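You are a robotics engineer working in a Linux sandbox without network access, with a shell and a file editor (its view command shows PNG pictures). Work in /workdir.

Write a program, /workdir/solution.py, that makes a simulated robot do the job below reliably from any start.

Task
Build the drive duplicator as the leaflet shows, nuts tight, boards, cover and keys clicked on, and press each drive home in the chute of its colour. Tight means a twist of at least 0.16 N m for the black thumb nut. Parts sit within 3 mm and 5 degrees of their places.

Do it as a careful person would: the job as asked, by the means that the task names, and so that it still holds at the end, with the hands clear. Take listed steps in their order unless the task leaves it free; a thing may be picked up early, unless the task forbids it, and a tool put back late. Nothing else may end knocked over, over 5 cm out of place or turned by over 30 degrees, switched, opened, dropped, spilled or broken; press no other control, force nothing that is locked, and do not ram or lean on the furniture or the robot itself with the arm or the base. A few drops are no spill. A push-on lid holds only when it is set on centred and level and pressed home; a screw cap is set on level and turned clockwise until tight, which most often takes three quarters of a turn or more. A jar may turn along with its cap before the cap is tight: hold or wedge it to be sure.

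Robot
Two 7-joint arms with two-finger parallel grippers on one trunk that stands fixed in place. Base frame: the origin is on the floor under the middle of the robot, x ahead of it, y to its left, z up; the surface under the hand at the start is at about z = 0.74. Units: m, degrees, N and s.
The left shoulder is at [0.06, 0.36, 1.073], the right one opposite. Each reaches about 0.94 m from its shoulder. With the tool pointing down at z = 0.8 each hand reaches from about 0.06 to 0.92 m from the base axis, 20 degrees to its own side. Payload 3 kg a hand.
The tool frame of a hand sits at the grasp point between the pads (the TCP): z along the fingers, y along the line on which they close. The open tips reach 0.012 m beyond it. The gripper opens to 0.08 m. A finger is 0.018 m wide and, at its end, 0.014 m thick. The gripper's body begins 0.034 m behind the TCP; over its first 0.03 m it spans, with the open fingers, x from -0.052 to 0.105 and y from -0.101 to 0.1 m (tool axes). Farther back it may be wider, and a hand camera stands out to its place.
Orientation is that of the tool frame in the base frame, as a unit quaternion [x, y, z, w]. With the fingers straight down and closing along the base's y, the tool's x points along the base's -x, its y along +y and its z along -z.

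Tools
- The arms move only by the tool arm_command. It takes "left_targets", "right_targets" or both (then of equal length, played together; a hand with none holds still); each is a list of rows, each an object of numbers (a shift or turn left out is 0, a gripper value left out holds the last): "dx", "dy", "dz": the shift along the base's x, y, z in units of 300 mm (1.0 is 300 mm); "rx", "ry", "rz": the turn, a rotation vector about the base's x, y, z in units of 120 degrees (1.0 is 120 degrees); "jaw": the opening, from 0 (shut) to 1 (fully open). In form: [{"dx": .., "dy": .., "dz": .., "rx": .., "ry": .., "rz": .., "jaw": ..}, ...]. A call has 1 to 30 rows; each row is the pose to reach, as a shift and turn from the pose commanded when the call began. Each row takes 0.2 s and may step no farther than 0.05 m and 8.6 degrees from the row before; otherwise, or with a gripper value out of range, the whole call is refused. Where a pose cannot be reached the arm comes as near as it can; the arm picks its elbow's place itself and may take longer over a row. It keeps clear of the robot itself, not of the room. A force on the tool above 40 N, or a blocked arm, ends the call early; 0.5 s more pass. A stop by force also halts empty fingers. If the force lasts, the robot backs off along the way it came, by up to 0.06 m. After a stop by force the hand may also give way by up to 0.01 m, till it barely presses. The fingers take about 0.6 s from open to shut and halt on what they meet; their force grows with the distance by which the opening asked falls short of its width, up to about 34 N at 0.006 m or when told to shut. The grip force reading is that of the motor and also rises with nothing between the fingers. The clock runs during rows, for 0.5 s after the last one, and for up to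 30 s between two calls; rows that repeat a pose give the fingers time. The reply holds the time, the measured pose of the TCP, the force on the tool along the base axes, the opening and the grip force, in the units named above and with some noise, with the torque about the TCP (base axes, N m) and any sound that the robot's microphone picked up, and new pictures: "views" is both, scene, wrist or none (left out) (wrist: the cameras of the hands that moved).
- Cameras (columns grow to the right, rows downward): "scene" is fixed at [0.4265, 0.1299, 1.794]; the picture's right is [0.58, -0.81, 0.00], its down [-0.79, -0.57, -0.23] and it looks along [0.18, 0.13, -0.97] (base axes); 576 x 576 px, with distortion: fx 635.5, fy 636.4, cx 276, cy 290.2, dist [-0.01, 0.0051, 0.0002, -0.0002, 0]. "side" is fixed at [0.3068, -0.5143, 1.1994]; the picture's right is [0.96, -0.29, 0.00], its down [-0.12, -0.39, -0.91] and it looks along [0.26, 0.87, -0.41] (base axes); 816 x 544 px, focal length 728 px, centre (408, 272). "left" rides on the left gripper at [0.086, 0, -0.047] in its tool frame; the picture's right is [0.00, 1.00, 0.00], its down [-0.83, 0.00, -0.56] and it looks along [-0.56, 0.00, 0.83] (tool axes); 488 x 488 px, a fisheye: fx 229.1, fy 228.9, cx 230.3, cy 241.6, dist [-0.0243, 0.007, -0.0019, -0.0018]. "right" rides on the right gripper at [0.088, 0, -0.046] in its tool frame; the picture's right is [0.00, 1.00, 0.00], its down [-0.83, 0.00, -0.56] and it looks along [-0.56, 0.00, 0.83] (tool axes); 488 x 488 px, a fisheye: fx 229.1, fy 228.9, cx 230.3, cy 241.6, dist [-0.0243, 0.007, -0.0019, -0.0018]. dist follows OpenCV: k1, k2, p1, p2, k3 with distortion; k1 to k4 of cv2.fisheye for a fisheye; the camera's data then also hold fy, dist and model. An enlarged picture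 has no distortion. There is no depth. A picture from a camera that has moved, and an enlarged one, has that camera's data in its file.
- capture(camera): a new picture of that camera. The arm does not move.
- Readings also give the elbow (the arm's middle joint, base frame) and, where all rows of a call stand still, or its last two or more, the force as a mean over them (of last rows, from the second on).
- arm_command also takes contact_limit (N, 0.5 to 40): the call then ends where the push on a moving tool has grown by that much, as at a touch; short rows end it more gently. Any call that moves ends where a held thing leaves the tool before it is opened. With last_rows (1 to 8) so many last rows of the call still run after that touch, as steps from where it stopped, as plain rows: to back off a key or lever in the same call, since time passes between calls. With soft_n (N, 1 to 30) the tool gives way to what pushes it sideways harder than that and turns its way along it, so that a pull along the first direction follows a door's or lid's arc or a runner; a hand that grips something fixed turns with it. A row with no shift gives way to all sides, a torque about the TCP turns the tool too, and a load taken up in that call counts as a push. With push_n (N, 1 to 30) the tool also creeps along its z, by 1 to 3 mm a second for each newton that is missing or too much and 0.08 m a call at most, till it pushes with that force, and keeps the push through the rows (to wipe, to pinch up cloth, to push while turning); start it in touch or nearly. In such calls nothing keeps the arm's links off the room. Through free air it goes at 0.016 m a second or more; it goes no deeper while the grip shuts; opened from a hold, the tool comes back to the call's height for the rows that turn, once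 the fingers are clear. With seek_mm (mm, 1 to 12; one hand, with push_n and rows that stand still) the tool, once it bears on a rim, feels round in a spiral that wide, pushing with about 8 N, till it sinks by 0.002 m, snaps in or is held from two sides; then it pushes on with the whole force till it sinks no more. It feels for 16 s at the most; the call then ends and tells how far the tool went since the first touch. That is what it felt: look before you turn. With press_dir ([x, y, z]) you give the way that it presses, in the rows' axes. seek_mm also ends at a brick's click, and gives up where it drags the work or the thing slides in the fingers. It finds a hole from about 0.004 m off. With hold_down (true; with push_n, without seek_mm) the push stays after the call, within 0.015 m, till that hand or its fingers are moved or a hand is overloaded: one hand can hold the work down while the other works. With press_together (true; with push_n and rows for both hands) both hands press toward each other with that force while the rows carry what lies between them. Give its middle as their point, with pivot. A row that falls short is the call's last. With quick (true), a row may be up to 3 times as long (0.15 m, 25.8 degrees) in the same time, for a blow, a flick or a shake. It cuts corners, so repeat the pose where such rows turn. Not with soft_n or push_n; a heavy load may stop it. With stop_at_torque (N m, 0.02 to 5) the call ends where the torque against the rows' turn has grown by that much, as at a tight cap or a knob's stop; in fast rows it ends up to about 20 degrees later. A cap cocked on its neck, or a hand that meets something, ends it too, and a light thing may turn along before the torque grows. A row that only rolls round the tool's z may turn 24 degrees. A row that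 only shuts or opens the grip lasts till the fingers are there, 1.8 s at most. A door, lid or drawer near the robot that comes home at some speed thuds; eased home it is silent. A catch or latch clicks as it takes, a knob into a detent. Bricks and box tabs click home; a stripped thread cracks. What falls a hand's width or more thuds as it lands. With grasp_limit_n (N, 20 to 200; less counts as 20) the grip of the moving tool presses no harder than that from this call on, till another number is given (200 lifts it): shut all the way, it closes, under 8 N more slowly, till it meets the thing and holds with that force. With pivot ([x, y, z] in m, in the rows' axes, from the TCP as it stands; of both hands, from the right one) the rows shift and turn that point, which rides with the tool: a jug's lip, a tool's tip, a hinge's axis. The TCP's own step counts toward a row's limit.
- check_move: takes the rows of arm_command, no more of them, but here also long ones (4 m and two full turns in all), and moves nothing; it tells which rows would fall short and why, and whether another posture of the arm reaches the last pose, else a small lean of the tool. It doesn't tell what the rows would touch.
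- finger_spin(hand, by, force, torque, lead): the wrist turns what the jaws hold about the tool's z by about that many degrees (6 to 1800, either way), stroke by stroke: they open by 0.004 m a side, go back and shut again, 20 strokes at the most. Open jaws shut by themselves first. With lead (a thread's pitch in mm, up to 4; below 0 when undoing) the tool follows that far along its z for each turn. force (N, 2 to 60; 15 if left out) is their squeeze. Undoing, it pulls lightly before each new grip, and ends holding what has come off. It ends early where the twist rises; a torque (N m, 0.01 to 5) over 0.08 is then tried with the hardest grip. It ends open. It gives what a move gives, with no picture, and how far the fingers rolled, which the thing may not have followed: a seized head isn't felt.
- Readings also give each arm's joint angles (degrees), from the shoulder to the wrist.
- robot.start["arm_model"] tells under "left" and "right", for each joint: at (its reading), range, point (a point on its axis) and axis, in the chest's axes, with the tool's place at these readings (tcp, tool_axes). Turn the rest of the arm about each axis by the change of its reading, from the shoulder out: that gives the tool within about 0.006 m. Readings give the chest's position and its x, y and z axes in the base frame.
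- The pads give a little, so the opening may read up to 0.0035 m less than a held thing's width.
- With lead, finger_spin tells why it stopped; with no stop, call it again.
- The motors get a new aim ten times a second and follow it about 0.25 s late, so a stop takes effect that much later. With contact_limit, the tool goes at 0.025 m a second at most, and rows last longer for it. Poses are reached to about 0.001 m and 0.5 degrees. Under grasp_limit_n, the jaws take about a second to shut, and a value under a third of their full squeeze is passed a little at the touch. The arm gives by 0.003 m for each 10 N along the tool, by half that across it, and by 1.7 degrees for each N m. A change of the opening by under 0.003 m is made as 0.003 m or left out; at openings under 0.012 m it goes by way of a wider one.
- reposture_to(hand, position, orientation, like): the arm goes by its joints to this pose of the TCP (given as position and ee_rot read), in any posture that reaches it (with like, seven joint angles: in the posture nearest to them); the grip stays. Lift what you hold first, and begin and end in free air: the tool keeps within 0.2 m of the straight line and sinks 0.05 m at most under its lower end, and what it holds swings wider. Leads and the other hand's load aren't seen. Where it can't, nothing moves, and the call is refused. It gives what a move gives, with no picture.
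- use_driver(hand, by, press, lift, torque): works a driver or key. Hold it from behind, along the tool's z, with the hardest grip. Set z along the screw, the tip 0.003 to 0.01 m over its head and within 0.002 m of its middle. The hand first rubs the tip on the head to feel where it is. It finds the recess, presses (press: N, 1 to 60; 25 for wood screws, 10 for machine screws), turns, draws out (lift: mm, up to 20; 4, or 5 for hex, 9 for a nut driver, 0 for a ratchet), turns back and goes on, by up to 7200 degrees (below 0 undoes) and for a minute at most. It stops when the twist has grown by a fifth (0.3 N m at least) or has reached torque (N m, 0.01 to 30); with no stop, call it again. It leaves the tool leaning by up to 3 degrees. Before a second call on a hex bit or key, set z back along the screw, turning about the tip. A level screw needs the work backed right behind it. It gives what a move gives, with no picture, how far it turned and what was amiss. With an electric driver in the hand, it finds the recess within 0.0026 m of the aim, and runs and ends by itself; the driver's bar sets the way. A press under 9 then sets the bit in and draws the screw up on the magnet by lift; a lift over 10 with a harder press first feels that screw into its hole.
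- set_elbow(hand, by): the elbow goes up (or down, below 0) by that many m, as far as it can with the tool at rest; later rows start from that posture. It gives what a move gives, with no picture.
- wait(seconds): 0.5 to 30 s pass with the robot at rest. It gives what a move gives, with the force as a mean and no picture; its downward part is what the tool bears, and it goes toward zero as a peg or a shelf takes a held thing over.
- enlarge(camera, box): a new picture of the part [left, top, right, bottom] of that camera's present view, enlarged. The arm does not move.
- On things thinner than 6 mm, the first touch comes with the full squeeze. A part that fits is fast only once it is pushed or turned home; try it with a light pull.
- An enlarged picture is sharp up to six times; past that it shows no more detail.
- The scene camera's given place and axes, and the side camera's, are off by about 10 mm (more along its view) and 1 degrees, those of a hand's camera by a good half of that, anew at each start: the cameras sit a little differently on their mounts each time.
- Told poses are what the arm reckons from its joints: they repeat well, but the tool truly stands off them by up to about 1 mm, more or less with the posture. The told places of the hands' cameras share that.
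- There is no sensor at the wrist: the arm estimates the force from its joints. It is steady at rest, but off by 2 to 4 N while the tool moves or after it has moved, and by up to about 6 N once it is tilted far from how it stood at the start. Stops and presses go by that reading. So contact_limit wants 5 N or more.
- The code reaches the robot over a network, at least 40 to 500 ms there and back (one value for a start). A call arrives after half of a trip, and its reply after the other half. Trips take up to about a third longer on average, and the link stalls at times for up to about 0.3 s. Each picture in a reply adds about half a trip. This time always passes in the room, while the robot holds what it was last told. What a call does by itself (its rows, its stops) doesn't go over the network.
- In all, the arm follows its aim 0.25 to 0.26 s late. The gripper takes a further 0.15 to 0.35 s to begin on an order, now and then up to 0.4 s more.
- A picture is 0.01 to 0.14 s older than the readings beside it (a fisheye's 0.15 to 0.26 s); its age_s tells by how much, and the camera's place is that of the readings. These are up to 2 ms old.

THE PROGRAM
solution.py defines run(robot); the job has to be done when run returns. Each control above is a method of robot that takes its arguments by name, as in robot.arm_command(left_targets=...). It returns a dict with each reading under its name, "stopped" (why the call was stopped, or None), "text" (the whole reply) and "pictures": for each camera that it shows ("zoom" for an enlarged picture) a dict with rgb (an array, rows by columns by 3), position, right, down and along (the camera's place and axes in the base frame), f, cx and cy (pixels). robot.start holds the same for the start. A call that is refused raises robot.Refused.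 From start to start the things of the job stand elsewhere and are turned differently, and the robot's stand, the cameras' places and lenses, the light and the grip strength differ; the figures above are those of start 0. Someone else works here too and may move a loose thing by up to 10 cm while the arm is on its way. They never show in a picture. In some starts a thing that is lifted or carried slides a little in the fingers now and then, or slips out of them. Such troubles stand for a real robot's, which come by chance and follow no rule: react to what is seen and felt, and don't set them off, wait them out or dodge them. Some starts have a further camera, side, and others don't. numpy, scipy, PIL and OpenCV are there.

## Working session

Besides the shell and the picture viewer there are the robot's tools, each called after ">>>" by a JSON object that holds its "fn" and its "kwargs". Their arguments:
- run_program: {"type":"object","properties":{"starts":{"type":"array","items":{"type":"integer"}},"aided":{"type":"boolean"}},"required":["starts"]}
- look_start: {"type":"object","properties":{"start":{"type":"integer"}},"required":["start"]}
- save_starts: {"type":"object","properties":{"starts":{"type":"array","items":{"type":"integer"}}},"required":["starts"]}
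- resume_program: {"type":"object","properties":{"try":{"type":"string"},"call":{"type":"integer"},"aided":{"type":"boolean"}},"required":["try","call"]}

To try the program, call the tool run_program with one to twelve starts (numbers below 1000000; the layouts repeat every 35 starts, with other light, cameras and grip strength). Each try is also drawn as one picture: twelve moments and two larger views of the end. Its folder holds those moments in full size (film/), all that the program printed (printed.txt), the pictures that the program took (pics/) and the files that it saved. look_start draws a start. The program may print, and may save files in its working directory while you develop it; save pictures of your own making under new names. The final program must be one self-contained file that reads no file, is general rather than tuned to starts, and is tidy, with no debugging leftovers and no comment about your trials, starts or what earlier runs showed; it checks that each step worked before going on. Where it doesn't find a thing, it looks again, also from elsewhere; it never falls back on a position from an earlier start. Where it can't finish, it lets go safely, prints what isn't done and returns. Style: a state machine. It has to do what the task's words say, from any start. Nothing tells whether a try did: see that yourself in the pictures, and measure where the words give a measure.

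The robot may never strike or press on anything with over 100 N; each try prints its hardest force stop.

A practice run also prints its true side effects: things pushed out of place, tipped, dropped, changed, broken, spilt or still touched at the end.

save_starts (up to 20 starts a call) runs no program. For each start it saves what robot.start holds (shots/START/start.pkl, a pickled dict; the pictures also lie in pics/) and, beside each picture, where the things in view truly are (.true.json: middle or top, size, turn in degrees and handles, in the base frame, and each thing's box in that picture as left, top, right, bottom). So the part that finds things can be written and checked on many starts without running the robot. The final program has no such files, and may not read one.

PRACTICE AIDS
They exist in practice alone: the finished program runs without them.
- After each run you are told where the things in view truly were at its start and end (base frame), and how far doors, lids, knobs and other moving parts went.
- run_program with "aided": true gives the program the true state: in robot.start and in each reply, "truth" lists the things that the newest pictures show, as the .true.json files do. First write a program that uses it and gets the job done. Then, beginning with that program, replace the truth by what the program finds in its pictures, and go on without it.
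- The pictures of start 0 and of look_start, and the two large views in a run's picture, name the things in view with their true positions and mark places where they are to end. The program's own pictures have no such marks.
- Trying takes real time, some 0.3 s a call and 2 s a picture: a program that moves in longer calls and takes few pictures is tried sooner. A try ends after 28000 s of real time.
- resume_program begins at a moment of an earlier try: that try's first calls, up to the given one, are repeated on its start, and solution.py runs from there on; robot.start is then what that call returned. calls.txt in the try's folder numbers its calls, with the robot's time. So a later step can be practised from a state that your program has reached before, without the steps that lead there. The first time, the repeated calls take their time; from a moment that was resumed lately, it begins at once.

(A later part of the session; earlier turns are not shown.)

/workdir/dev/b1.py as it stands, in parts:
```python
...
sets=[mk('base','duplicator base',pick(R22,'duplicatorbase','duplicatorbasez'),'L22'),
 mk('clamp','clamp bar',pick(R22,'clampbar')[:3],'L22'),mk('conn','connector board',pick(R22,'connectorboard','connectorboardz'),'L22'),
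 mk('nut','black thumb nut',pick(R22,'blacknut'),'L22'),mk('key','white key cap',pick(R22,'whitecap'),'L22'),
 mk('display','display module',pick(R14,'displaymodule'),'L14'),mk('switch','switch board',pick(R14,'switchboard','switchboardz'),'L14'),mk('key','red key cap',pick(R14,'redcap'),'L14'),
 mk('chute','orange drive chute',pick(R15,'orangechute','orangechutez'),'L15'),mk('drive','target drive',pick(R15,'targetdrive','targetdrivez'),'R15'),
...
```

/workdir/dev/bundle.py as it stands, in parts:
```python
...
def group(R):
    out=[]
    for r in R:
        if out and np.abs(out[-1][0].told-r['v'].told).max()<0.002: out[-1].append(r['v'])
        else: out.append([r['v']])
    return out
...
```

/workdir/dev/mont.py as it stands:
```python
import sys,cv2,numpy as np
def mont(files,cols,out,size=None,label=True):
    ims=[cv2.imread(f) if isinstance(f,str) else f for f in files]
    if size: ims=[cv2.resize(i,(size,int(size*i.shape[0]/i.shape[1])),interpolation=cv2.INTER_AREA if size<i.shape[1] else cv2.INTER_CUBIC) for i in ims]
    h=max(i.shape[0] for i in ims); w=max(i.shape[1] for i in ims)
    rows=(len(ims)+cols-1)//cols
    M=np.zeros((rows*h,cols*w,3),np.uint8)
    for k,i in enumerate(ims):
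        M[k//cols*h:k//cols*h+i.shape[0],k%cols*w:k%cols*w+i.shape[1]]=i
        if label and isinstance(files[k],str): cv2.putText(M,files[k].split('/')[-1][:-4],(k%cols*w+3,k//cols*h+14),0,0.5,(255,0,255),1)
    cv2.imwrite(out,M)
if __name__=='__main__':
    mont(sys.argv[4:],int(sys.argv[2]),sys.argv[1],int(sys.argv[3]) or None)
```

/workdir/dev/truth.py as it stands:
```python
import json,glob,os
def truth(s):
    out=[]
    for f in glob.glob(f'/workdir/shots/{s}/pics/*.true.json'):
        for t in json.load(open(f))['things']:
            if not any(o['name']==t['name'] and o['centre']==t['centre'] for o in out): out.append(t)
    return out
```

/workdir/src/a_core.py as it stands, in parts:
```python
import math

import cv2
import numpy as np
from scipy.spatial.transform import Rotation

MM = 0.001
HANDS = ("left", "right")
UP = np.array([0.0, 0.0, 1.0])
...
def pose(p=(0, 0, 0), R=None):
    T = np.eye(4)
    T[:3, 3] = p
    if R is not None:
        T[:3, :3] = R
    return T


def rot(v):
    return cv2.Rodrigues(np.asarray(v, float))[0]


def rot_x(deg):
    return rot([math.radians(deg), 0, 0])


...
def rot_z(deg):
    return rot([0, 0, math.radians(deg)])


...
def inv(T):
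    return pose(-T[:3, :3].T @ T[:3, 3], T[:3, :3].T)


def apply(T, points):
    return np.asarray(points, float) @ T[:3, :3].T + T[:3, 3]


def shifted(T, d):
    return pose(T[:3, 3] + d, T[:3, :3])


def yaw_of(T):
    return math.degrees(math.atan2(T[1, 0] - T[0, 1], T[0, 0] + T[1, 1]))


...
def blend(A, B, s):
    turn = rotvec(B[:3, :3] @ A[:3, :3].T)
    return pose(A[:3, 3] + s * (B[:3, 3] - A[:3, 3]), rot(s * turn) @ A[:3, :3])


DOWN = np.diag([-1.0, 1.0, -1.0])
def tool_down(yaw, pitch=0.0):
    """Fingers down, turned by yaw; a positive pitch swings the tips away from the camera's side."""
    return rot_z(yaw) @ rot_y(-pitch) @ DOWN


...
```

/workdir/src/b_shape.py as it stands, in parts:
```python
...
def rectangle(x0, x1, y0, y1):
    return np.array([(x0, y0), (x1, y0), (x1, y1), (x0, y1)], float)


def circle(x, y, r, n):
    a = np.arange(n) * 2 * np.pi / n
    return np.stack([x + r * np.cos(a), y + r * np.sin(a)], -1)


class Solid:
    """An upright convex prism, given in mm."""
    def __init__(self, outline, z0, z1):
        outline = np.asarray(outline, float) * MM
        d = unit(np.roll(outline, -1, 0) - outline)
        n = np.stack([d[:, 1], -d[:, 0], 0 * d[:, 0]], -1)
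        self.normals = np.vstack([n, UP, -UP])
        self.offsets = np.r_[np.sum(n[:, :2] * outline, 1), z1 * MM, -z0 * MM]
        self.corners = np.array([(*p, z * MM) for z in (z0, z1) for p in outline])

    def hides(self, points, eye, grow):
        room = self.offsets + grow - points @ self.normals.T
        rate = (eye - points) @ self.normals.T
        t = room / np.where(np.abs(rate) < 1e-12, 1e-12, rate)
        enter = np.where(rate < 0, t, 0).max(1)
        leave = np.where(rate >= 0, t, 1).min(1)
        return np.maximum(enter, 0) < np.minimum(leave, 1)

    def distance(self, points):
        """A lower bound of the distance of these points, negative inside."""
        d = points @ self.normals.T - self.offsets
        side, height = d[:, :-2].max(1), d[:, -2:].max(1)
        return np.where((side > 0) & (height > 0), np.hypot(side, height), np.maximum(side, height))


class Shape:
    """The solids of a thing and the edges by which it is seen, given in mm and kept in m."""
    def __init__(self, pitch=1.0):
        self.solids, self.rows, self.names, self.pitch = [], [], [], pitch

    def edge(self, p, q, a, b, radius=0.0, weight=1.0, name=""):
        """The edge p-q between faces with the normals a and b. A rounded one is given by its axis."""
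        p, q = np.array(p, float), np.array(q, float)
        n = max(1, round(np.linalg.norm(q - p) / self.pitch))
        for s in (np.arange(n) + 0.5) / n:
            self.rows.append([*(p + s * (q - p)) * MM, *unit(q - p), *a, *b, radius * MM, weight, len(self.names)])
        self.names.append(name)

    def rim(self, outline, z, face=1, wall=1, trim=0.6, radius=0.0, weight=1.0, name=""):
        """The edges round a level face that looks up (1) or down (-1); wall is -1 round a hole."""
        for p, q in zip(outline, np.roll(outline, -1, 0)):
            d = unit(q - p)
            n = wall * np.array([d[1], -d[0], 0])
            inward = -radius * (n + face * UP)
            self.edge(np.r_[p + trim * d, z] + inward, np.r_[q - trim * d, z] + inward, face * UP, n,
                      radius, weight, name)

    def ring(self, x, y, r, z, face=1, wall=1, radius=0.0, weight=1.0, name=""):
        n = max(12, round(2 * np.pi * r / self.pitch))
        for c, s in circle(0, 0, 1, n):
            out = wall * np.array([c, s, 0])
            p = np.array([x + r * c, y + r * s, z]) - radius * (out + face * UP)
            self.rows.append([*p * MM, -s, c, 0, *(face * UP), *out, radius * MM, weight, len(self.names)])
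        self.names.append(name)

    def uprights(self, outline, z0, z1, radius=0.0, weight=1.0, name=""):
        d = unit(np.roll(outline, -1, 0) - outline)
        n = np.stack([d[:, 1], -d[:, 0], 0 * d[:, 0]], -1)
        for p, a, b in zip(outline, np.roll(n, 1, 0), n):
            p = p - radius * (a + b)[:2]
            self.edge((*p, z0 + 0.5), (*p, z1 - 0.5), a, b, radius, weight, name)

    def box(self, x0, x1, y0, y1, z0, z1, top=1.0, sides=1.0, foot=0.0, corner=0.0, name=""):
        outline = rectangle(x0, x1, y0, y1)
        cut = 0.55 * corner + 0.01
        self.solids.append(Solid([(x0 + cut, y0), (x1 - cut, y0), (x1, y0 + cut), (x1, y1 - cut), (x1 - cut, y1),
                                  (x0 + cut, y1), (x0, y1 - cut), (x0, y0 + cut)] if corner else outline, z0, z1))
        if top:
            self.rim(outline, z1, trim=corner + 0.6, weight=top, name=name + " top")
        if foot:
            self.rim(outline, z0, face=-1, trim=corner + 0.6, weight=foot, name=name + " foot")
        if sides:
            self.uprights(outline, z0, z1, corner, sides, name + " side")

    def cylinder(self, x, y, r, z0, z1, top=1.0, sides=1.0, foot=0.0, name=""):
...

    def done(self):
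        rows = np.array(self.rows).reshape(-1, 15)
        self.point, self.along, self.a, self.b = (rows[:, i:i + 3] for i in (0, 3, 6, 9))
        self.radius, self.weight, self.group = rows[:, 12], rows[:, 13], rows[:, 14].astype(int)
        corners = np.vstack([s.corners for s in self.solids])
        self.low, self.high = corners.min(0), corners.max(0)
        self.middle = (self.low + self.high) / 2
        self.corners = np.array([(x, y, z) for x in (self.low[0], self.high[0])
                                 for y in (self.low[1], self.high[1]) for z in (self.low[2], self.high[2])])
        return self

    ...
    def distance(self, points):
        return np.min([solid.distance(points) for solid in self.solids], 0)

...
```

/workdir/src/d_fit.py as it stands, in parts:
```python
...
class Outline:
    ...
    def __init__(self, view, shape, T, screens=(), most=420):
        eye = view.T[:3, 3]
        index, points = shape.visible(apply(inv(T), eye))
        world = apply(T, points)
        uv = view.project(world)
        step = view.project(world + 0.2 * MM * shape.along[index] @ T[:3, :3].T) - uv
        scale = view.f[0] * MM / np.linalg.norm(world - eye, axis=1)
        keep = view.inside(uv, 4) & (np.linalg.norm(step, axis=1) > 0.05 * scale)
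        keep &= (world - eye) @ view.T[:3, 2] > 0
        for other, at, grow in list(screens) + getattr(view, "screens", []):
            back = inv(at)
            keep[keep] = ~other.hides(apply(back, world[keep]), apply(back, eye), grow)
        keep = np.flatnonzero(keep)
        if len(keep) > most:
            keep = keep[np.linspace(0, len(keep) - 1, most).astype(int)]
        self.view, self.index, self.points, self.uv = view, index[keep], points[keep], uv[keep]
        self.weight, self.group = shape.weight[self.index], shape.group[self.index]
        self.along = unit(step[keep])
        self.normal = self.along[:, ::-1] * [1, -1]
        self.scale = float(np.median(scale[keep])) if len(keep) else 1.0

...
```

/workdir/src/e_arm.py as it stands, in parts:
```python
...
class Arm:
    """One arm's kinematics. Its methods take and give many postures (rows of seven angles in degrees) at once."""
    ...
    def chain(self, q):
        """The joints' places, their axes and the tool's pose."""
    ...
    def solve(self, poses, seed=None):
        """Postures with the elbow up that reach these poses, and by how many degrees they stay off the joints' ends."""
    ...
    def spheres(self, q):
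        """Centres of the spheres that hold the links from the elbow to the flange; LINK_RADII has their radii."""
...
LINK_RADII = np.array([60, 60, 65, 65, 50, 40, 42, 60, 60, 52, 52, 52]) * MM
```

```bash
cd /workdir
python3 - <<'E'
s=open('/workdir/src/b_shape.py').read()
s=s.replace('''        self.corners = np.array([(*p, z * MM) for z in (z0, z1) for p in outline])
''','''        self.corners = np.array([(*p, z * MM) for z in (z0, z1) for p in outline])

    def moved(self, T):
        other = copy.copy(self)
        other.normals, other.corners = self.normals @ T[:3, :3].T, apply(T, self.corners)
        other.offsets = self.offsets + other.normals @ T[:3, 3]
        return other

    def skin(self):
        """Points on the top and down the corners, close enough that no finger passes between them."""
        foot, top = np.split(self.corners, 2)
        lines = [(p, q, 3 * MM) for p, q in zip(top, np.roll(top, -1, 0))]
        lines += [(p, q, 8 * MM) for p, q in zip(top, foot)][::max(1, len(top) // 4)]
        points = [np.linspace(p, q, math.ceil(np.linalg.norm(q - p) / gap), endpoint=False) for p, q, gap in lines]
        x, y = (np.arange(top[:, i].min() + 5 * MM, top[:, i].max(), 9 * MM) for i in (0, 1))
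        grid = np.stack([*np.meshgrid(x, y), np.full((len(y), len(x)), top[0, 2])], -1).reshape(-1, 3)
        return np.vstack(points + [grid[self.distance(grid) < 0.1 * MM]])
''')
s=s.replace('''        self.solids, self.rows, self.names, self.pitch = [], [], [], pitch
''','''        self.solids, self.rows, self.pitch = [], [], pitch
''')
import re
s=s.replace(', name=""','').replace(', len(self.names)]',']').replace('        self.names.append(name)\n','')
s=re.sub(r', name=name \+ " \w+"','',s); s=s.replace(', name + " side"','').replace(', weight, name)',', weight)')
s=s.replace('''    def done(self):
        rows = np.array(self.rows).reshape(-1, 15)''','''    def add(self, other, T, weight=1.0):
        """Takes in another shape that stands at the pose T."""
        self.solids += [solid.moved(T) for solid in other.solids]
        turned = [v @ T[:3, :3].T for v in (other.along, other.a, other.b)]
        if weight:
            self.rows += list(np.column_stack([apply(T, other.point), *turned, other.radius, weight * other.weight]))

    def done(self):
        rows = np.array(self.rows).reshape(-1, 14)''')
s=s.replace("self.radius, self.weight, self.group = rows[:, 12], rows[:, 13], rows[:, 14].astype(int)","self.radius, self.weight = rows[:, 12], rows[:, 13]")
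s=s.replace('''    def hides(self, points, eye, grow):
        hidden =''','''    @functools.cached_property
    def skin(self):
        return np.vstack([solid.skin() for solid in self.solids])

    def hides(self, points, eye, grow):
        hidden =''')
open('/workdir/src/b_shape.py','w').write(s)
s=open('/workdir/src/d_fit.py').read()
s=s.replace("self.weight, self.group = shape.weight[self.index], shape.group[self.index]","self.weight = shape.weight[self.index]")
open('/workdir/src/d_fit.py','w').write(s)
s=open('/workdir/src/a_core.py').read()
s=s.replace("import math\n","import copy\nimport functools\nimport math\n")
s=s.replace('''def rot(v):''','''def place(x=0.0, y=0.0, z=0.0, yaw=0.0):
    """An upright pose, given in mm and degrees."""
    return pose(np.array([x, y, z]) * MM, rot_z(yaw))


def rot(v):''')
open('/workdir/src/a_core.py','w').write(s)
E
cat > src/c_parts.py <<'E'
# ---------------------------------------------------------------- the parts of the kit (mm, from the middle of the foot)

ROWS = {"A": 49, "B": 5}
STUDS = ((-88, 27), (88, 27))
STEMS = (2, 26, 50)
PLATE = 10
PANEL = -51


def base_shape():
    s = Shape(1.5)
    s.solids += [Solid(rectangle(-103, 103, -74, 74), 3, 7.5), Solid(rectangle(-101, 101, -72, 72), 2, PLATE)]
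    s.rim(rectangle(-104, 104, -75, 75), PLATE, trim=4, radius=3.7)
    s.rim(rectangle(-104, 104, -75, 75), 2, face=-1, trim=4, radius=3.7, weight=0.5)
    s.pitch = 0.8
    for x, y in [(x, y) for y in ROWS.values() for x in (-66, -35, 28, 66)] + [(-48, -47), (36, -55)]:
        s.cylinder(x, y, 3, PLATE, 13, top=0.3, foot=1)
        s.cylinder(x, y, 2, 13, 15, sides=0)
    for x, y in STUDS:
        s.cylinder(x, y, 2.95, PLATE, 37.5, top=0, foot=1)
        s.ring(x, y, 2.95, 38.7, radius=1.5)
    return s.done()


def board_shape(length, width, top):
    s = Shape()
    s.box(-length, length, -width, width, top - 1.6, top, sides=0)
    s.box(0.2 - length, length - 0.2, 0.1 - width, width - 0.1, 0, top - 1.6, top=0, foot=0.5, corner=1.5)
    return s


def connector_shape():
    s = board_shape(45, 13, 7.6)
    s.box(-42, 1.2, 7.45, 11.6, 7.6, 14.3, foot=0.5)
    return s.done()


def switch_shape():
    s = board_shape(60, 16, 7.8)
    s.box(-52, -16, -4.9, 4.9, 7.8, 14, foot=0.5)
    for x in STEMS:
        s.box(x - 6, x + 6, -6, 6, 7.8, 11.3, sides=0)
        s.box(x - 2.3, x + 2.3, -2.3, 2.3, 11.3, 21.9, foot=0.5)
    return s.done()


def chute_shape():
    s = Shape(1.5)
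    for side in (-1, 1):
        s.solids += [Solid(rectangle(-55.2, 55.2, *sorted(side * np.array([14.5, 17.5]))), 0, 51.8),
                     Solid(rectangle(*sorted(side * np.array([52.2, 55.2])), -17.5, 17.5), 0, 51.8)]
        s.box(*sorted(side * np.array([54, 98])), -12, 12, 0, 5.8, foot=0.5)
        s.ring(side * 66, 0, 3.25, 5.8, wall=-1)
    outline = rectangle(-55.2, 55.2, -17.5, 17.5)
    s.rim(outline, 51.8)
    s.rim(outline, 0, face=-1, weight=0.5)
    s.uprights(outline, 0, 51.8)
    s.rim(rectangle(-51.3, 51.3, -13.55, 13.55), 49.7, wall=-1)
    return s.done()


def clamp_shape():
    s = Shape(0.7)
    s.box(-10, 10, -32, 32, 5.3, 15, foot=1, corner=2.2)
    s.box(-9.6, 9.6, -9.3, 9.3, 0, 5.3, top=0, foot=0.5)
    s.ring(0, 0, 3.35, 15, wall=-1)
    return s.done()


def nut_shape():
    s = Shape(0.6)
    s.cylinder(0, 0, 11.7, 0, 10.5, top=0, sides=0.5, foot=0.5)
    s.cylinder(0, 0, 11, 10.5, 11.5, sides=0)
    s.ring(0, 0, 3.35, 11.5, wall=-1)
    return s.done()


def display_shape():
    s = Shape(0.7)
    s.box(-20.85, 20.85, -8.95, 8.95, 6.2, 17, foot=1)
    s.solids.append(Solid(rectangle(-15, 15, -2, 2), 0, 6.2))
    s.rim(rectangle(-18.1, 18.1, -6.55, 6.55), 17)
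    return s.done()


def cover_shape():
    s = Shape()
    s.box(-63.5, 63.5, -19.5, 19.5, 0, 16.1, foot=0.5, corner=2.2)
    s.rim(rectangle(-56, -12, -10, 10), 16.1, wall=-1)
    for x in STEMS:
        s.rim(rectangle(x - 3.6, x + 3.6, -3.6, 3.6), 16.1, wall=-1)
    return s.done()


def key_shape():
    s = Shape(0.5)
    s.cylinder(0, 0, 7.5, 0, 9.7, top=0, foot=1)
    s.solids.append(Solid(circle(0, 0, 6.5, 12), 9.7, 10.9))
    s.ring(0, 0, 7.5, 10.9, radius=1.2)
    return s.done()


def drive_shape():
    s = Shape(1.5)
    s.box(-50.8, 50.8, -12.5, 12.5, 0, 144.2, top=0, sides=0.4)
    s.solids.append(Solid(rectangle(-44, 44, -10, 10), 144.2, 147))
    s.rim(rectangle(-40.2, 40.2, -9.3, 9.3), 147)
    s.edge((-45, -12.3, 144.2), (45, -12.3, 144.2), UP, (0, -1, 0), weight=0.5)
    for side in (-1, 1):
        s.edge((side * 50.6, -9, 144.2), (side * 50.6, 1, 144.2), UP, (side, 0, 0))
    return s.done()


class Grip:
    """A way to hold a part: the tool's pose in the part's frame and the width between the pads.

    The tips are at (x, y, z) in mm. They close along the part's y, or along its x for a yaw of 90."""

    def __init__(self, x, y, z, yaw, pitch, width, cost, roll=0.0):
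        R = tool_down(yaw, pitch) @ rot_x(roll)
        tilt = math.radians(abs(pitch))
        self.T = pose(np.array([x, y, z + 8 * math.sin(tilt)]) * MM - 12 * MM * R[:, 2], R)
        self.width, self.pitch, self.roll = width * MM, pitch, roll
        self.cost = cost + (pitch / 25) ** 2


def grips(spots, yaw, width, cost=0.0, pitches=(0, -12, 12, -24, 24, -36), both_ways=True):
    return [Grip(x, y, z, yaw + flip, pitch, width, cost + extra) for x, y, z, extra in spots
            for flip in ((0, 180) if both_ways else (0,)) for pitch in pitches]


class Kind:
    """A kind of part. turns lists the turns about its upright axis that leave it the same."""

    def __init__(self, name, shape, turns=(0,), holds=()):
        self.name, self.shape, self.turns, self.grips = name, shape, turns, holds
        self.round = len(turns) > 2


HALF, ROUND = (0, 180), tuple(range(0, 360, 15))
CHUTE_GRIPS = (grips([(x, 0, 36, abs(x) / 25) for x in (0, -25, 25)], 0, 35, both_ways=False)
               + grips([(x, y, 38, abs(x) / 25) for x in (0, -25, 25) for y in (-15.5, 15.5)], 0, 4, 0.5,
                       both_ways=False)
               + grips([(x, 0, 36, 0) for x in (-53.2, 53.2)], 90, 4, 2.0, (0, -8, 8, -16, 16, -24, 24), False))
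KEY_GRIPS = grips([(0, 0, 2, 0)], 0, 15, both_ways=False)
DRIVE_GRIPS = grips([(0, 0, 128, 0)], 0, 26, pitches=range(-60, 61, 10))

BASE = Kind("base", base_shape())
CONNECTOR = Kind("connector board", connector_shape(), holds=(
    grips([(x, 0, 1.3, abs(x) / 20) for x in (0, -18, 18)], 0, 26) + grips([(-20, 9.5, 8.6, 0)], 90, 44, 3.0)))
TEAL_CHUTE = Kind("teal chute", chute_shape(), HALF, CHUTE_GRIPS)
ORANGE_CHUTE = Kind("orange chute", TEAL_CHUTE.shape, HALF, CHUTE_GRIPS)
CLAMP = Kind("clamp bar", clamp_shape(), HALF, (
    grips([(0, 0, 6, 0)], 90, 20, 1.0, both_ways=False) + grips([(0, 0, 6, 0)], 0, 64, both_ways=False)))
NUT = Kind("thumb nut", nut_shape(), ROUND, grips([(0, 0, 2, 0)], 0, 23.5, both_ways=False))
SWITCH = Kind("switch board", switch_shape(), holds=(
    grips([(26, 0, 14.8, 0)], 90, 52.6) + grips([(14, 0, 14.8, 0)], 90, 28.6, 1.0)
    + grips([(x, 0, 1.3, abs(x) / 50) for x in (0, -50, 50)], 0, 32)))
DISPLAY = Kind("display", display_shape(), HALF, grips([(0, 0, 7, 0)], 0, 18, both_ways=False)
               + grips([(0, 0, 7, 0)], 90, 41.7, both_ways=False))
COVER = Kind("cover", cover_shape(), holds=grips([(x, 0, 4, abs(x) / 60) for x in (0, -54, 54, -58, 58)], 0, 39,
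                                                 pitches=(0, -12, 12, -20, 20, -28, 28, -36)))
WHITE_KEY, RED_KEY, YELLOW_KEY = (Kind(colour + " key", key_shape(), ROUND, KEY_GRIPS)
                                  for colour in ("white", "red", "yellow"))
TEAL_DRIVE, ORANGE_DRIVE = (Kind(colour + " drive", drive_shape(), holds=DRIVE_GRIPS) for colour in ("teal", "orange"))


class Seat:
    """A place in the duplicator. The part is entered from `entry` mm above it and let go `early` mm above it."""

    def __init__(self, kind, label, x, y, z, entry, early=0.0):
        self.kind, self.name, self.T = kind, (kind.name + " " + label).strip(), place(x, y, z)
        self.entry, self.early = entry * MM, early * MM


LEAFLET = [
    [Seat(CONNECTOR, row, 0, y, PLATE, 5) for row, y in ROWS.items()],
    [Seat(TEAL_CHUTE, "", 0, ROWS["A"], PLATE, 15), Seat(ORANGE_CHUTE, "", 0, ROWS["B"], PLATE, 15)],
    [Seat(CLAMP, side, x, y, PLATE + 0.6, 28.5) for side, (x, y) in zip(HANDS, STUDS)],
    [Seat(NUT, side, x, y, PLATE + 15.6, 13.5) for side, (x, y) in zip(HANDS, STUDS)],
    [Seat(SWITCH, "", 0, PANEL, PLATE, 5)],
    [Seat(DISPLAY, "", -34, PANEL, PLATE + 7.8, 6.5)],
    [Seat(COVER, "", 0, PANEL, PLATE, 25)],
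    [Seat(kind, "", x, PANEL, PLATE + 16.5, 6) for kind, x in zip((WHITE_KEY, RED_KEY, YELLOW_KEY), STEMS)],
    [Seat(TEAL_DRIVE, "", 0, ROWS["A"], PLATE + 7.6, 45, 8), Seat(ORANGE_DRIVE, "", 0, ROWS["B"], PLATE + 7.6, 45, 8)],
]
E
cat > src/f_plan.py <<'E'
# ---------------------------------------------------------------- what stands where, and how the hand gets past it

HAND_BOXES = MM * np.array([[(-19, -102, -45), (19, 102, -34)], [(-24, -104, -110), (24, 104, -45)],
                            [(-53, -30, -110), (45, 30, -45)], [(45, -20, -95), (108, 20, -48)]])
HAND_CORNERS = np.array([(x, y, z) for box in HAND_BOXES for x in box[:, 0] for y in box[:, 1] for z in box[:, 2]])
FINGER_BONUS = 3 * MM
LEAST_ROOM = 3.2 * MM


def box_room(points, low, high):
    d = np.maximum(low - points, points - high)
    return np.linalg.norm(np.maximum(d, 0), axis=-1) + np.minimum(d.max(-1), 0)


def hand_room(points, opening):
    """How far the hand is from these points, given in the tool's frame. The fingers may come nearer than the rest."""
    x, y, z = points.T
    across = np.abs(y) - opening / 2
    thickness = 13.5 * MM + 0.2 * (12 * MM - z)
    d = np.stack([np.abs(x) - 9 * MM, np.maximum(-across, across - thickness),
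                  np.maximum(z - 12 * MM, -36 * MM - z)])
    room = np.linalg.norm(np.maximum(d, 0), axis=0) + np.minimum(d.max(0), 0) + FINGER_BONUS
    return min([room.min()] + [box_room(points, *box).min() for box in HAND_BOXES])


class Thing:
    def __init__(self, kind, T):
        self.kind, self.T, self.seat = kind, T, None


class Obstacles:
    """Points that the arm keeps away from, together with the table and the wall on the left."""

    def __init__(self, points, table, wall):
        self.points, self.table, self.wall = points, table, wall
        self.tall = points[points[:, 2] > table + 0.06]

    def near(self, T, reach):
        close = np.abs(self.points[:, :2] - T[:2, 3]).max(1) < reach
        return self.points[close & (self.points[:, 2] > T[2, 3] - reach + 0.1)]

    def hand(self, T, opening, load=None):
        """The room round the hand at the pose T, and round its load (a shape and its pose in the tool's frame)."""
        corners = apply(T, HAND_CORNERS)
        room = min(corners[:, 2].min() - self.table, self.wall - corners[:, 1].max() - 5 * MM)
        points = self.near(T, 0.17)
        if len(points):
            room = min(room, hand_room(apply(inv(T), points), opening))
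        if load:
            shape, at = load[0], T @ load[1]
            corners = apply(at, shape.corners)
            room = min(room, corners[:, 2].min() - self.table, self.wall - corners[:, 1].max())
            points = self.near(at, 0.15)
            if len(points):
                room = min(room, box_room(apply(inv(at), points), shape.low, shape.high).min())
        return room

    def links(self, centres):
        room = np.minimum(centres[:, 2] - self.table, self.wall - centres[:, 1])
        if len(self.tall):
            room = np.minimum(room, cdist(centres, self.tall).min(1))
        return (room - LINK_RADII).min() - 10 * MM


def pose_costs(arm, poses, rise):
    """What it costs in reach to go down by rise to each of these poses, and the postures at them."""
    q, low = arm.solve(poses)
    _, high = arm.solve([shifted(T, rise * UP) for T in poses], q)
    ends = np.minimum(low, high)
    return q, np.where(ends > 3, 4 * np.exp(-ends / 8) + (q[:, 4] / 90) ** 2, np.inf)


def room_cost(arm, q, obstacles, opening, rise):
    """What it costs in room to go straight down by rise to the posture q."""
    centres, T = arm.spheres(q)
    room = obstacles.links(centres[0])
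    for up in (0, 0.15, 0.4, 0.7, 1):
        room = min(room, obstacles.hand(shifted(T[0], up * rise * UP), opening))
        if room < LEAST_ROOM:
            return np.inf
    return 3 * math.exp((LEAST_ROOM - room) / (2 * MM))


def way(arm, q0, q1):
    """Postures that take the tool from q0 to q1 along a straight line, turning about the upright."""
    share = np.linspace(0, 1, 13)[:, None]
    along = arm.chain(q0 + share * (q1 - q0))[2]
    yaw = np.unwrap([yaw_of(T[:3, :3] @ DOWN) for T in along], period=360)
    A, B = (pose(along[i, :3, 3], rot_z(-yaw[i]) @ along[i, :3, :3]) for i in (0, -1))
    lean = math.degrees(math.acos(min(1.0, -max(A[2, 2], B[2, 2]))))
    n = math.ceil(max(np.linalg.norm(B[:3, 3] - A[:3, 3]) / 0.16, abs(yaw[-1] - yaw[0]) * lean / 1500,
                      np.abs(q1 - q0)[:6].max() / 50, 0.1))
    share = np.arange(1, n + 1) / n
    poses = [blend(A, B, s) for s in share]
    for T, s in zip(poses, share):
        T[:3, :3] = rot_z(yaw[0] + s * (yaw[-1] - yaw[0])) @ T[:3, :3]
    even = q0 + share[:, None] * (q1 - q0)
    q, ends = arm.solve(poses, even)
    good = (ends > 2) & (np.abs(q - even).max(1) < 50)
    good[-1] = False
    return np.where(good[:, None], q, even)


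def way_room(arm, postures, obstacles, opening, load):
    steps = [np.linspace(a, b, 2 + int(np.abs(b - a).max() / 5)) for a, b in zip(postures, postures[1:])]
    return min(min(obstacles.links(centres), obstacles.hand(T, opening, load))
               for centres, T in zip(*arm.spheres(np.vstack(steps))))
E
sed -i 's/^from scipy.spatial.transform import Rotation/from scipy.spatial.distance import cdist\nfrom scipy.spatial.transform import Rotation/' src/a_core.py
cat > dev/feas.py <<'E'
exec(open('/workdir/dev/ld.py').read())
from truth import truth
import time
NAMES={'duplicator base':BASE,'orange drive chute':ORANGE_CHUTE,'teal drive chute':TEAL_CHUTE,'clamp bar':CLAMP,'connector board':CONNECTOR,'target drive':ORANGE_DRIVE,'source drive':TEAL_DRIVE,'black thumb nut':NUT,'switch board':SWITCH,'display module':DISPLAY,'switch cover':COVER,'white key cap':WHITE_KEY,'red key cap':RED_KEY,'yellow key cap':YELLOW_KEY}
def things_of(tr): return [Thing(NAMES[t['name']],pose([*t['centre'][:2],t['foot_top_z'][0]],rot_z(t['yaw']))) for t in tr if t['name'] in NAMES]
def best(arm,kind,T,obs,gap,rise,own):
    poses=[T@place(yaw=t)@g.T for g in kind.grips for t in kind.turns]
    q,c=pose_costs(arm,poses,rise); q=q.reshape(len(kind.grips),-1,7); c=c.reshape(len(kind.grips),-1); out=[]
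    for g,qs,cs in zip(kind.grips,q,c):
        b=np.inf
        for i in np.argsort(cs):
            if cs[i]>=b: break
            b=min(b,cs[i]+room_cost(arm,qs[i],obs,min(0.08,g.width+gap),rise))
        out.append(b)
    return np.array(out),c.min(1)
if __name__=='__main__':
  for s in map(int,sys.argv[1:]):
    st=pickle.load(open(f'/workdir/shots/{s}/start.pkl','rb')); arms={h:Arm(h,st) for h in HANDS}
    th=things_of(truth(s)); base=[t for t in th if t.kind is BASE][0]; line=[];t0=time.time()
    for grp in LEAFLET:
        seats=list(grp)
        while seats:
            res=[];why={}
            obs=Obstacles(np.vstack([apply(t.T,t.kind.shape.skin) for t in th]),0.74,0.72)
            for seat in seats:
                for t in th:
                    if t.kind is seat.kind and not t.seat:
                        o2=Obstacles(np.vstack([apply(u.T,u.kind.shape.skin) for u in th if u is not t]),0.74,0.72)
                        for h in HANDS:
                            a,ar=best(arms[h],t.kind,t.T,obs,0.008,0.05,t); b,br=best(arms[h],t.kind,shifted(base.T@seat.T,seat.early*UP),o2,0.003,seat.entry+0.02,t)
                            c=a+b+[g.cost for g in t.kind.grips]; i=c.argmin(); res.append((c[i],h,seat,t,t.kind.grips[i])); why[seat,t,h]='%s:%d/%d,%d/%d'%(h[0],np.isfinite(a).sum(),np.isfinite(ar).sum(),np.isfinite(b).sum(),np.isfinite(br).sum())
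            if not res: break
            c,h,seat,t,g=min(res,key=lambda r:r[0])
            if np.isfinite(c): line.append('%s %s%.0f/w%d p%d'%(seat.kind.name[:2]+seat.kind.name.split()[-1][:2],h[0],c,g.width*1e3,g.pitch))
            else: line.append('\n   !!%s %s %s\n  '%(seat.name,t.T[:2,3],[why[seat,t,h] for h in HANDS]))
            t.seat=seat;t.T=base.T@seat.T;seats.remove(seat)
    print(s,'%.0fs'%(time.time()-t0),' | '.join(line),flush=True)
E
python3 dev/feas.py 0 1 10 12
```

```text
0 15s cobo l2/w26 p0 | cobo l2/w26 p0 | orch l0/w35 p0 | tech l1/w4 p0 | clba l3/w64 p0 | clba l3/w64 p12 | thnu l2/w23 p0 | 
   !!thumb nut left [0.832 0.089] ['l:0/5,6/6', 'r:0/0,0/0']
   | swbo l6/w32 p-36 | didi l1/w18 p0 | coco l5/w39 p-28 | reke l1/w15 p0 | whke l1/w15 p0 | ordr l0/w26 p0 | tedr l2/w26 p0
1 17s cobo l2/w26 p-12 | cobo l2/w26 p0 | orch l1/w4 p0 | tech l4/w4 p16 | clba l3/w64 p0 | clba l3/w64 p0 | thnu r2/w23 p12 | 
   !!thumb nut left [ 0.814 -0.241] ['l:0/0,6/6', 'r:6/6,0/3']
   | swbo l2/w52 p-12 | didi l1/w18 p0 | coco l4/w39 p-28 | reke l1/w15 p0 | whke l1/w15 p0 | ordr r1/w26 p10 | 
   !!teal drive [ 0.858 -0.107] ['l:0/0,21/21', 'r:0/0,9/9']
  
10 20s cobo l2/w26 p-12 | cobo l2/w26 p0 | orch l1/w35 p12 | 
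   !!teal chute [0.918 0.171] ['l:0/2,44/68', 'r:0/0,18/41']
   | clba l3/w64 p0 | clba l3/w64 p0 | thnu l2/w23 p0 | thnu r2/w23 p0 | swbo l2/w52 p-12 | didi l1/w18 p0 | coco l4/w39 p-28 | whke l1/w15 p0 | reke l1/w15 p0 | ordr r4/w26 p40 | 
   !!teal drive [ 0.914 -0.069] ['l:0/0,20/20', 'r:0/0,9/9']
  
12 20s cobo l2/w26 p-12 | cobo r2/w26 p0 | orch l1/w35 p0 | tech l5/w4 p-16 | clba r3/w64 p0 | clba l3/w64 p0 | thnu l2/w23 p0 | thnu r2/w23 p-12 | swbo l2/w52 p-12 | didi l2/w18 p-12 | coco l5/w39 p20 | whke l1/w15 p0 | reke l2/w15 p12 | ordr r1/w26 p10 | 
   !!teal drive [ 0.87  -0.114] ['l:0/0,18/18', 'r:0/0,16/16']
  
```

```bash
cd /workdir && ls -la . src dev runs && wc -l src/*.py
```

```text
.:
total 68
drwxr-xr-x  9 agent agent  4096 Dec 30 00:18 .
drwxr-xr-x 22 root  root   4096 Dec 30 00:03 ..
drwxr-xr-x  2 agent agent  4096 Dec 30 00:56 dev
drwxr-xr-x  2 agent agent  4096 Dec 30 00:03 pics
drwxr-xr-x 15 agent agent  4096 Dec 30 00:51 runs
drwxr-xr-x 37 agent agent  4096 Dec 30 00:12 shots
-rw-r--r--  1 agent agent 26507 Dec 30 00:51 solution.py
drwxr-xr-x  2 agent agent  4096 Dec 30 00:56 src
drwxr-xr-x  3 agent agent  4096 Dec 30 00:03 start0
drwxr-xr-x  2 agent agent  4096 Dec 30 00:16 v

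dev:
total 128
drwxr-xr-x 2 agent agent  4096 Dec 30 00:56 .
drwxr-xr-x 9 agent agent  4096 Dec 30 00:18 ..
-rw-r--r-- 1 agent agent  9610 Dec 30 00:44 B2.pkl
-rw-r--r-- 1 agent agent 10034 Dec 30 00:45 B4.pkl
-rw-r--r-- 1 agent agent   278 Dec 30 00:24 E1.pkl
-rw-r--r-- 1 agent agent   541 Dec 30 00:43 E8.pkl
-rw-r--r-- 1 agent agent  1523 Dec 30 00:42 b1.py
-rw-r--r-- 1 agent agent   414 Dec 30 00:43 b2.py
-rw-r--r-- 1 agent agent   247 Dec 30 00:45 b3.py
-rw-r--r-- 1 agent agent   826 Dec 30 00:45 b4.py
-rw-r--r-- 1 agent agent   323 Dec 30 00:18 build.py
-rw-r--r-- 1 agent agent  4485 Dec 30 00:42 bundle.py
-rw-r--r-- 1 agent agent  2615 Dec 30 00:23 cal0.py
-rw-r--r-- 1 agent agent  1193 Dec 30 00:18 e1.py
-rw-r--r-- 1 agent agent  2305 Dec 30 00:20 e2.py
-rw-r--r-- 1 agent agent  2287 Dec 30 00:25 e3.py
-rw-r--r-- 1 agent agent  3003 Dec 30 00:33 e4.py
-rw-r--r-- 1 agent agent  1905 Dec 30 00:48 e5.py
-rw-r--r-- 1 agent agent  1259 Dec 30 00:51 e6.py
-rw-r--r-- 1 agent agent  3651 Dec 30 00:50 exp_lib.py
-rw-r--r-- 1 agent agent  2645 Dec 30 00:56 feas.py
-rw-r--r-- 1 agent agent  2229 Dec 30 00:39 ld.py
-rw-r--r-- 1 agent agent  1113 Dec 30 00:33 m1.py
-rw-r--r-- 1 agent agent  3809 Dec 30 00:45 models.py
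-rw-r--r-- 1 agent agent   804 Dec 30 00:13 mont.py
-rw-r--r-- 1 agent agent   273 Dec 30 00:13 truth.py
-rw-r--r-- 1 agent agent  1561 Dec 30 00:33 tune.py

runs:
total 60
drwxr-xr-x 15 agent agent 4096 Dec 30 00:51 .
drwxr-xr-x  9 agent agent 4096 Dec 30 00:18 ..
drwxr-xr-x  4 agent agent 4096 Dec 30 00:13 003_start1
drwxr-xr-x  4 agent agent 4096 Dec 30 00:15 004_start1
drwxr-xr-x  4 agent agent 4096 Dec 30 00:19 005_start1
drwxr-xr-x  4 agent agent 4096 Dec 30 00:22 006_start1
drwxr-xr-x  4 agent agent 4096 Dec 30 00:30 007_start22
drwxr-xr-x  4 agent agent 4096 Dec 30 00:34 008_start14
drwxr-xr-x  4 agent agent 4096 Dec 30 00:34 008_start15
drwxr-xr-x  4 agent agent 4096 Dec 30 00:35 008_start22
drwxr-xr-x  4 agent agent 4096 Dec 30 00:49 009_start14
drwxr-xr-x  4 agent agent 4096 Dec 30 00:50 010_start0
drwxr-xr-x  4 agent agent 4096 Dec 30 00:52 011_start0
drwxr-xr-x  4 agent agent 4096 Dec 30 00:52 011_start33
drwxr-xr-x  4 agent agent 4096 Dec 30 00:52 011_start5

src:
total 56
drwxr-xr-x 2 agent agent 4096 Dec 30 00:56 .
drwxr-xr-x 9 agent agent 4096 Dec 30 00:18 ..
-rw-r--r-- 1 agent agent 4608 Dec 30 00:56 a_core.py
-rw-r--r-- 1 agent agent 7693 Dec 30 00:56 b_shape.py
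-rw-r--r-- 1 agent agent 7917 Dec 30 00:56 c_parts.py
-rw-r--r-- 1 agent agent 6177 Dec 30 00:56 d_fit.py
-rw-r--r-- 1 agent agent 4414 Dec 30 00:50 e_arm.py
-rw-r--r-- 1 agent agent 4951 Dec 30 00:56 f_plan.py
  152 src/a_core.py
  159 src/b_shape.py
  186 src/c_parts.py
  124 src/d_fit.py
   78 src/e_arm.py
  107 src/f_plan.py
  806 total
```

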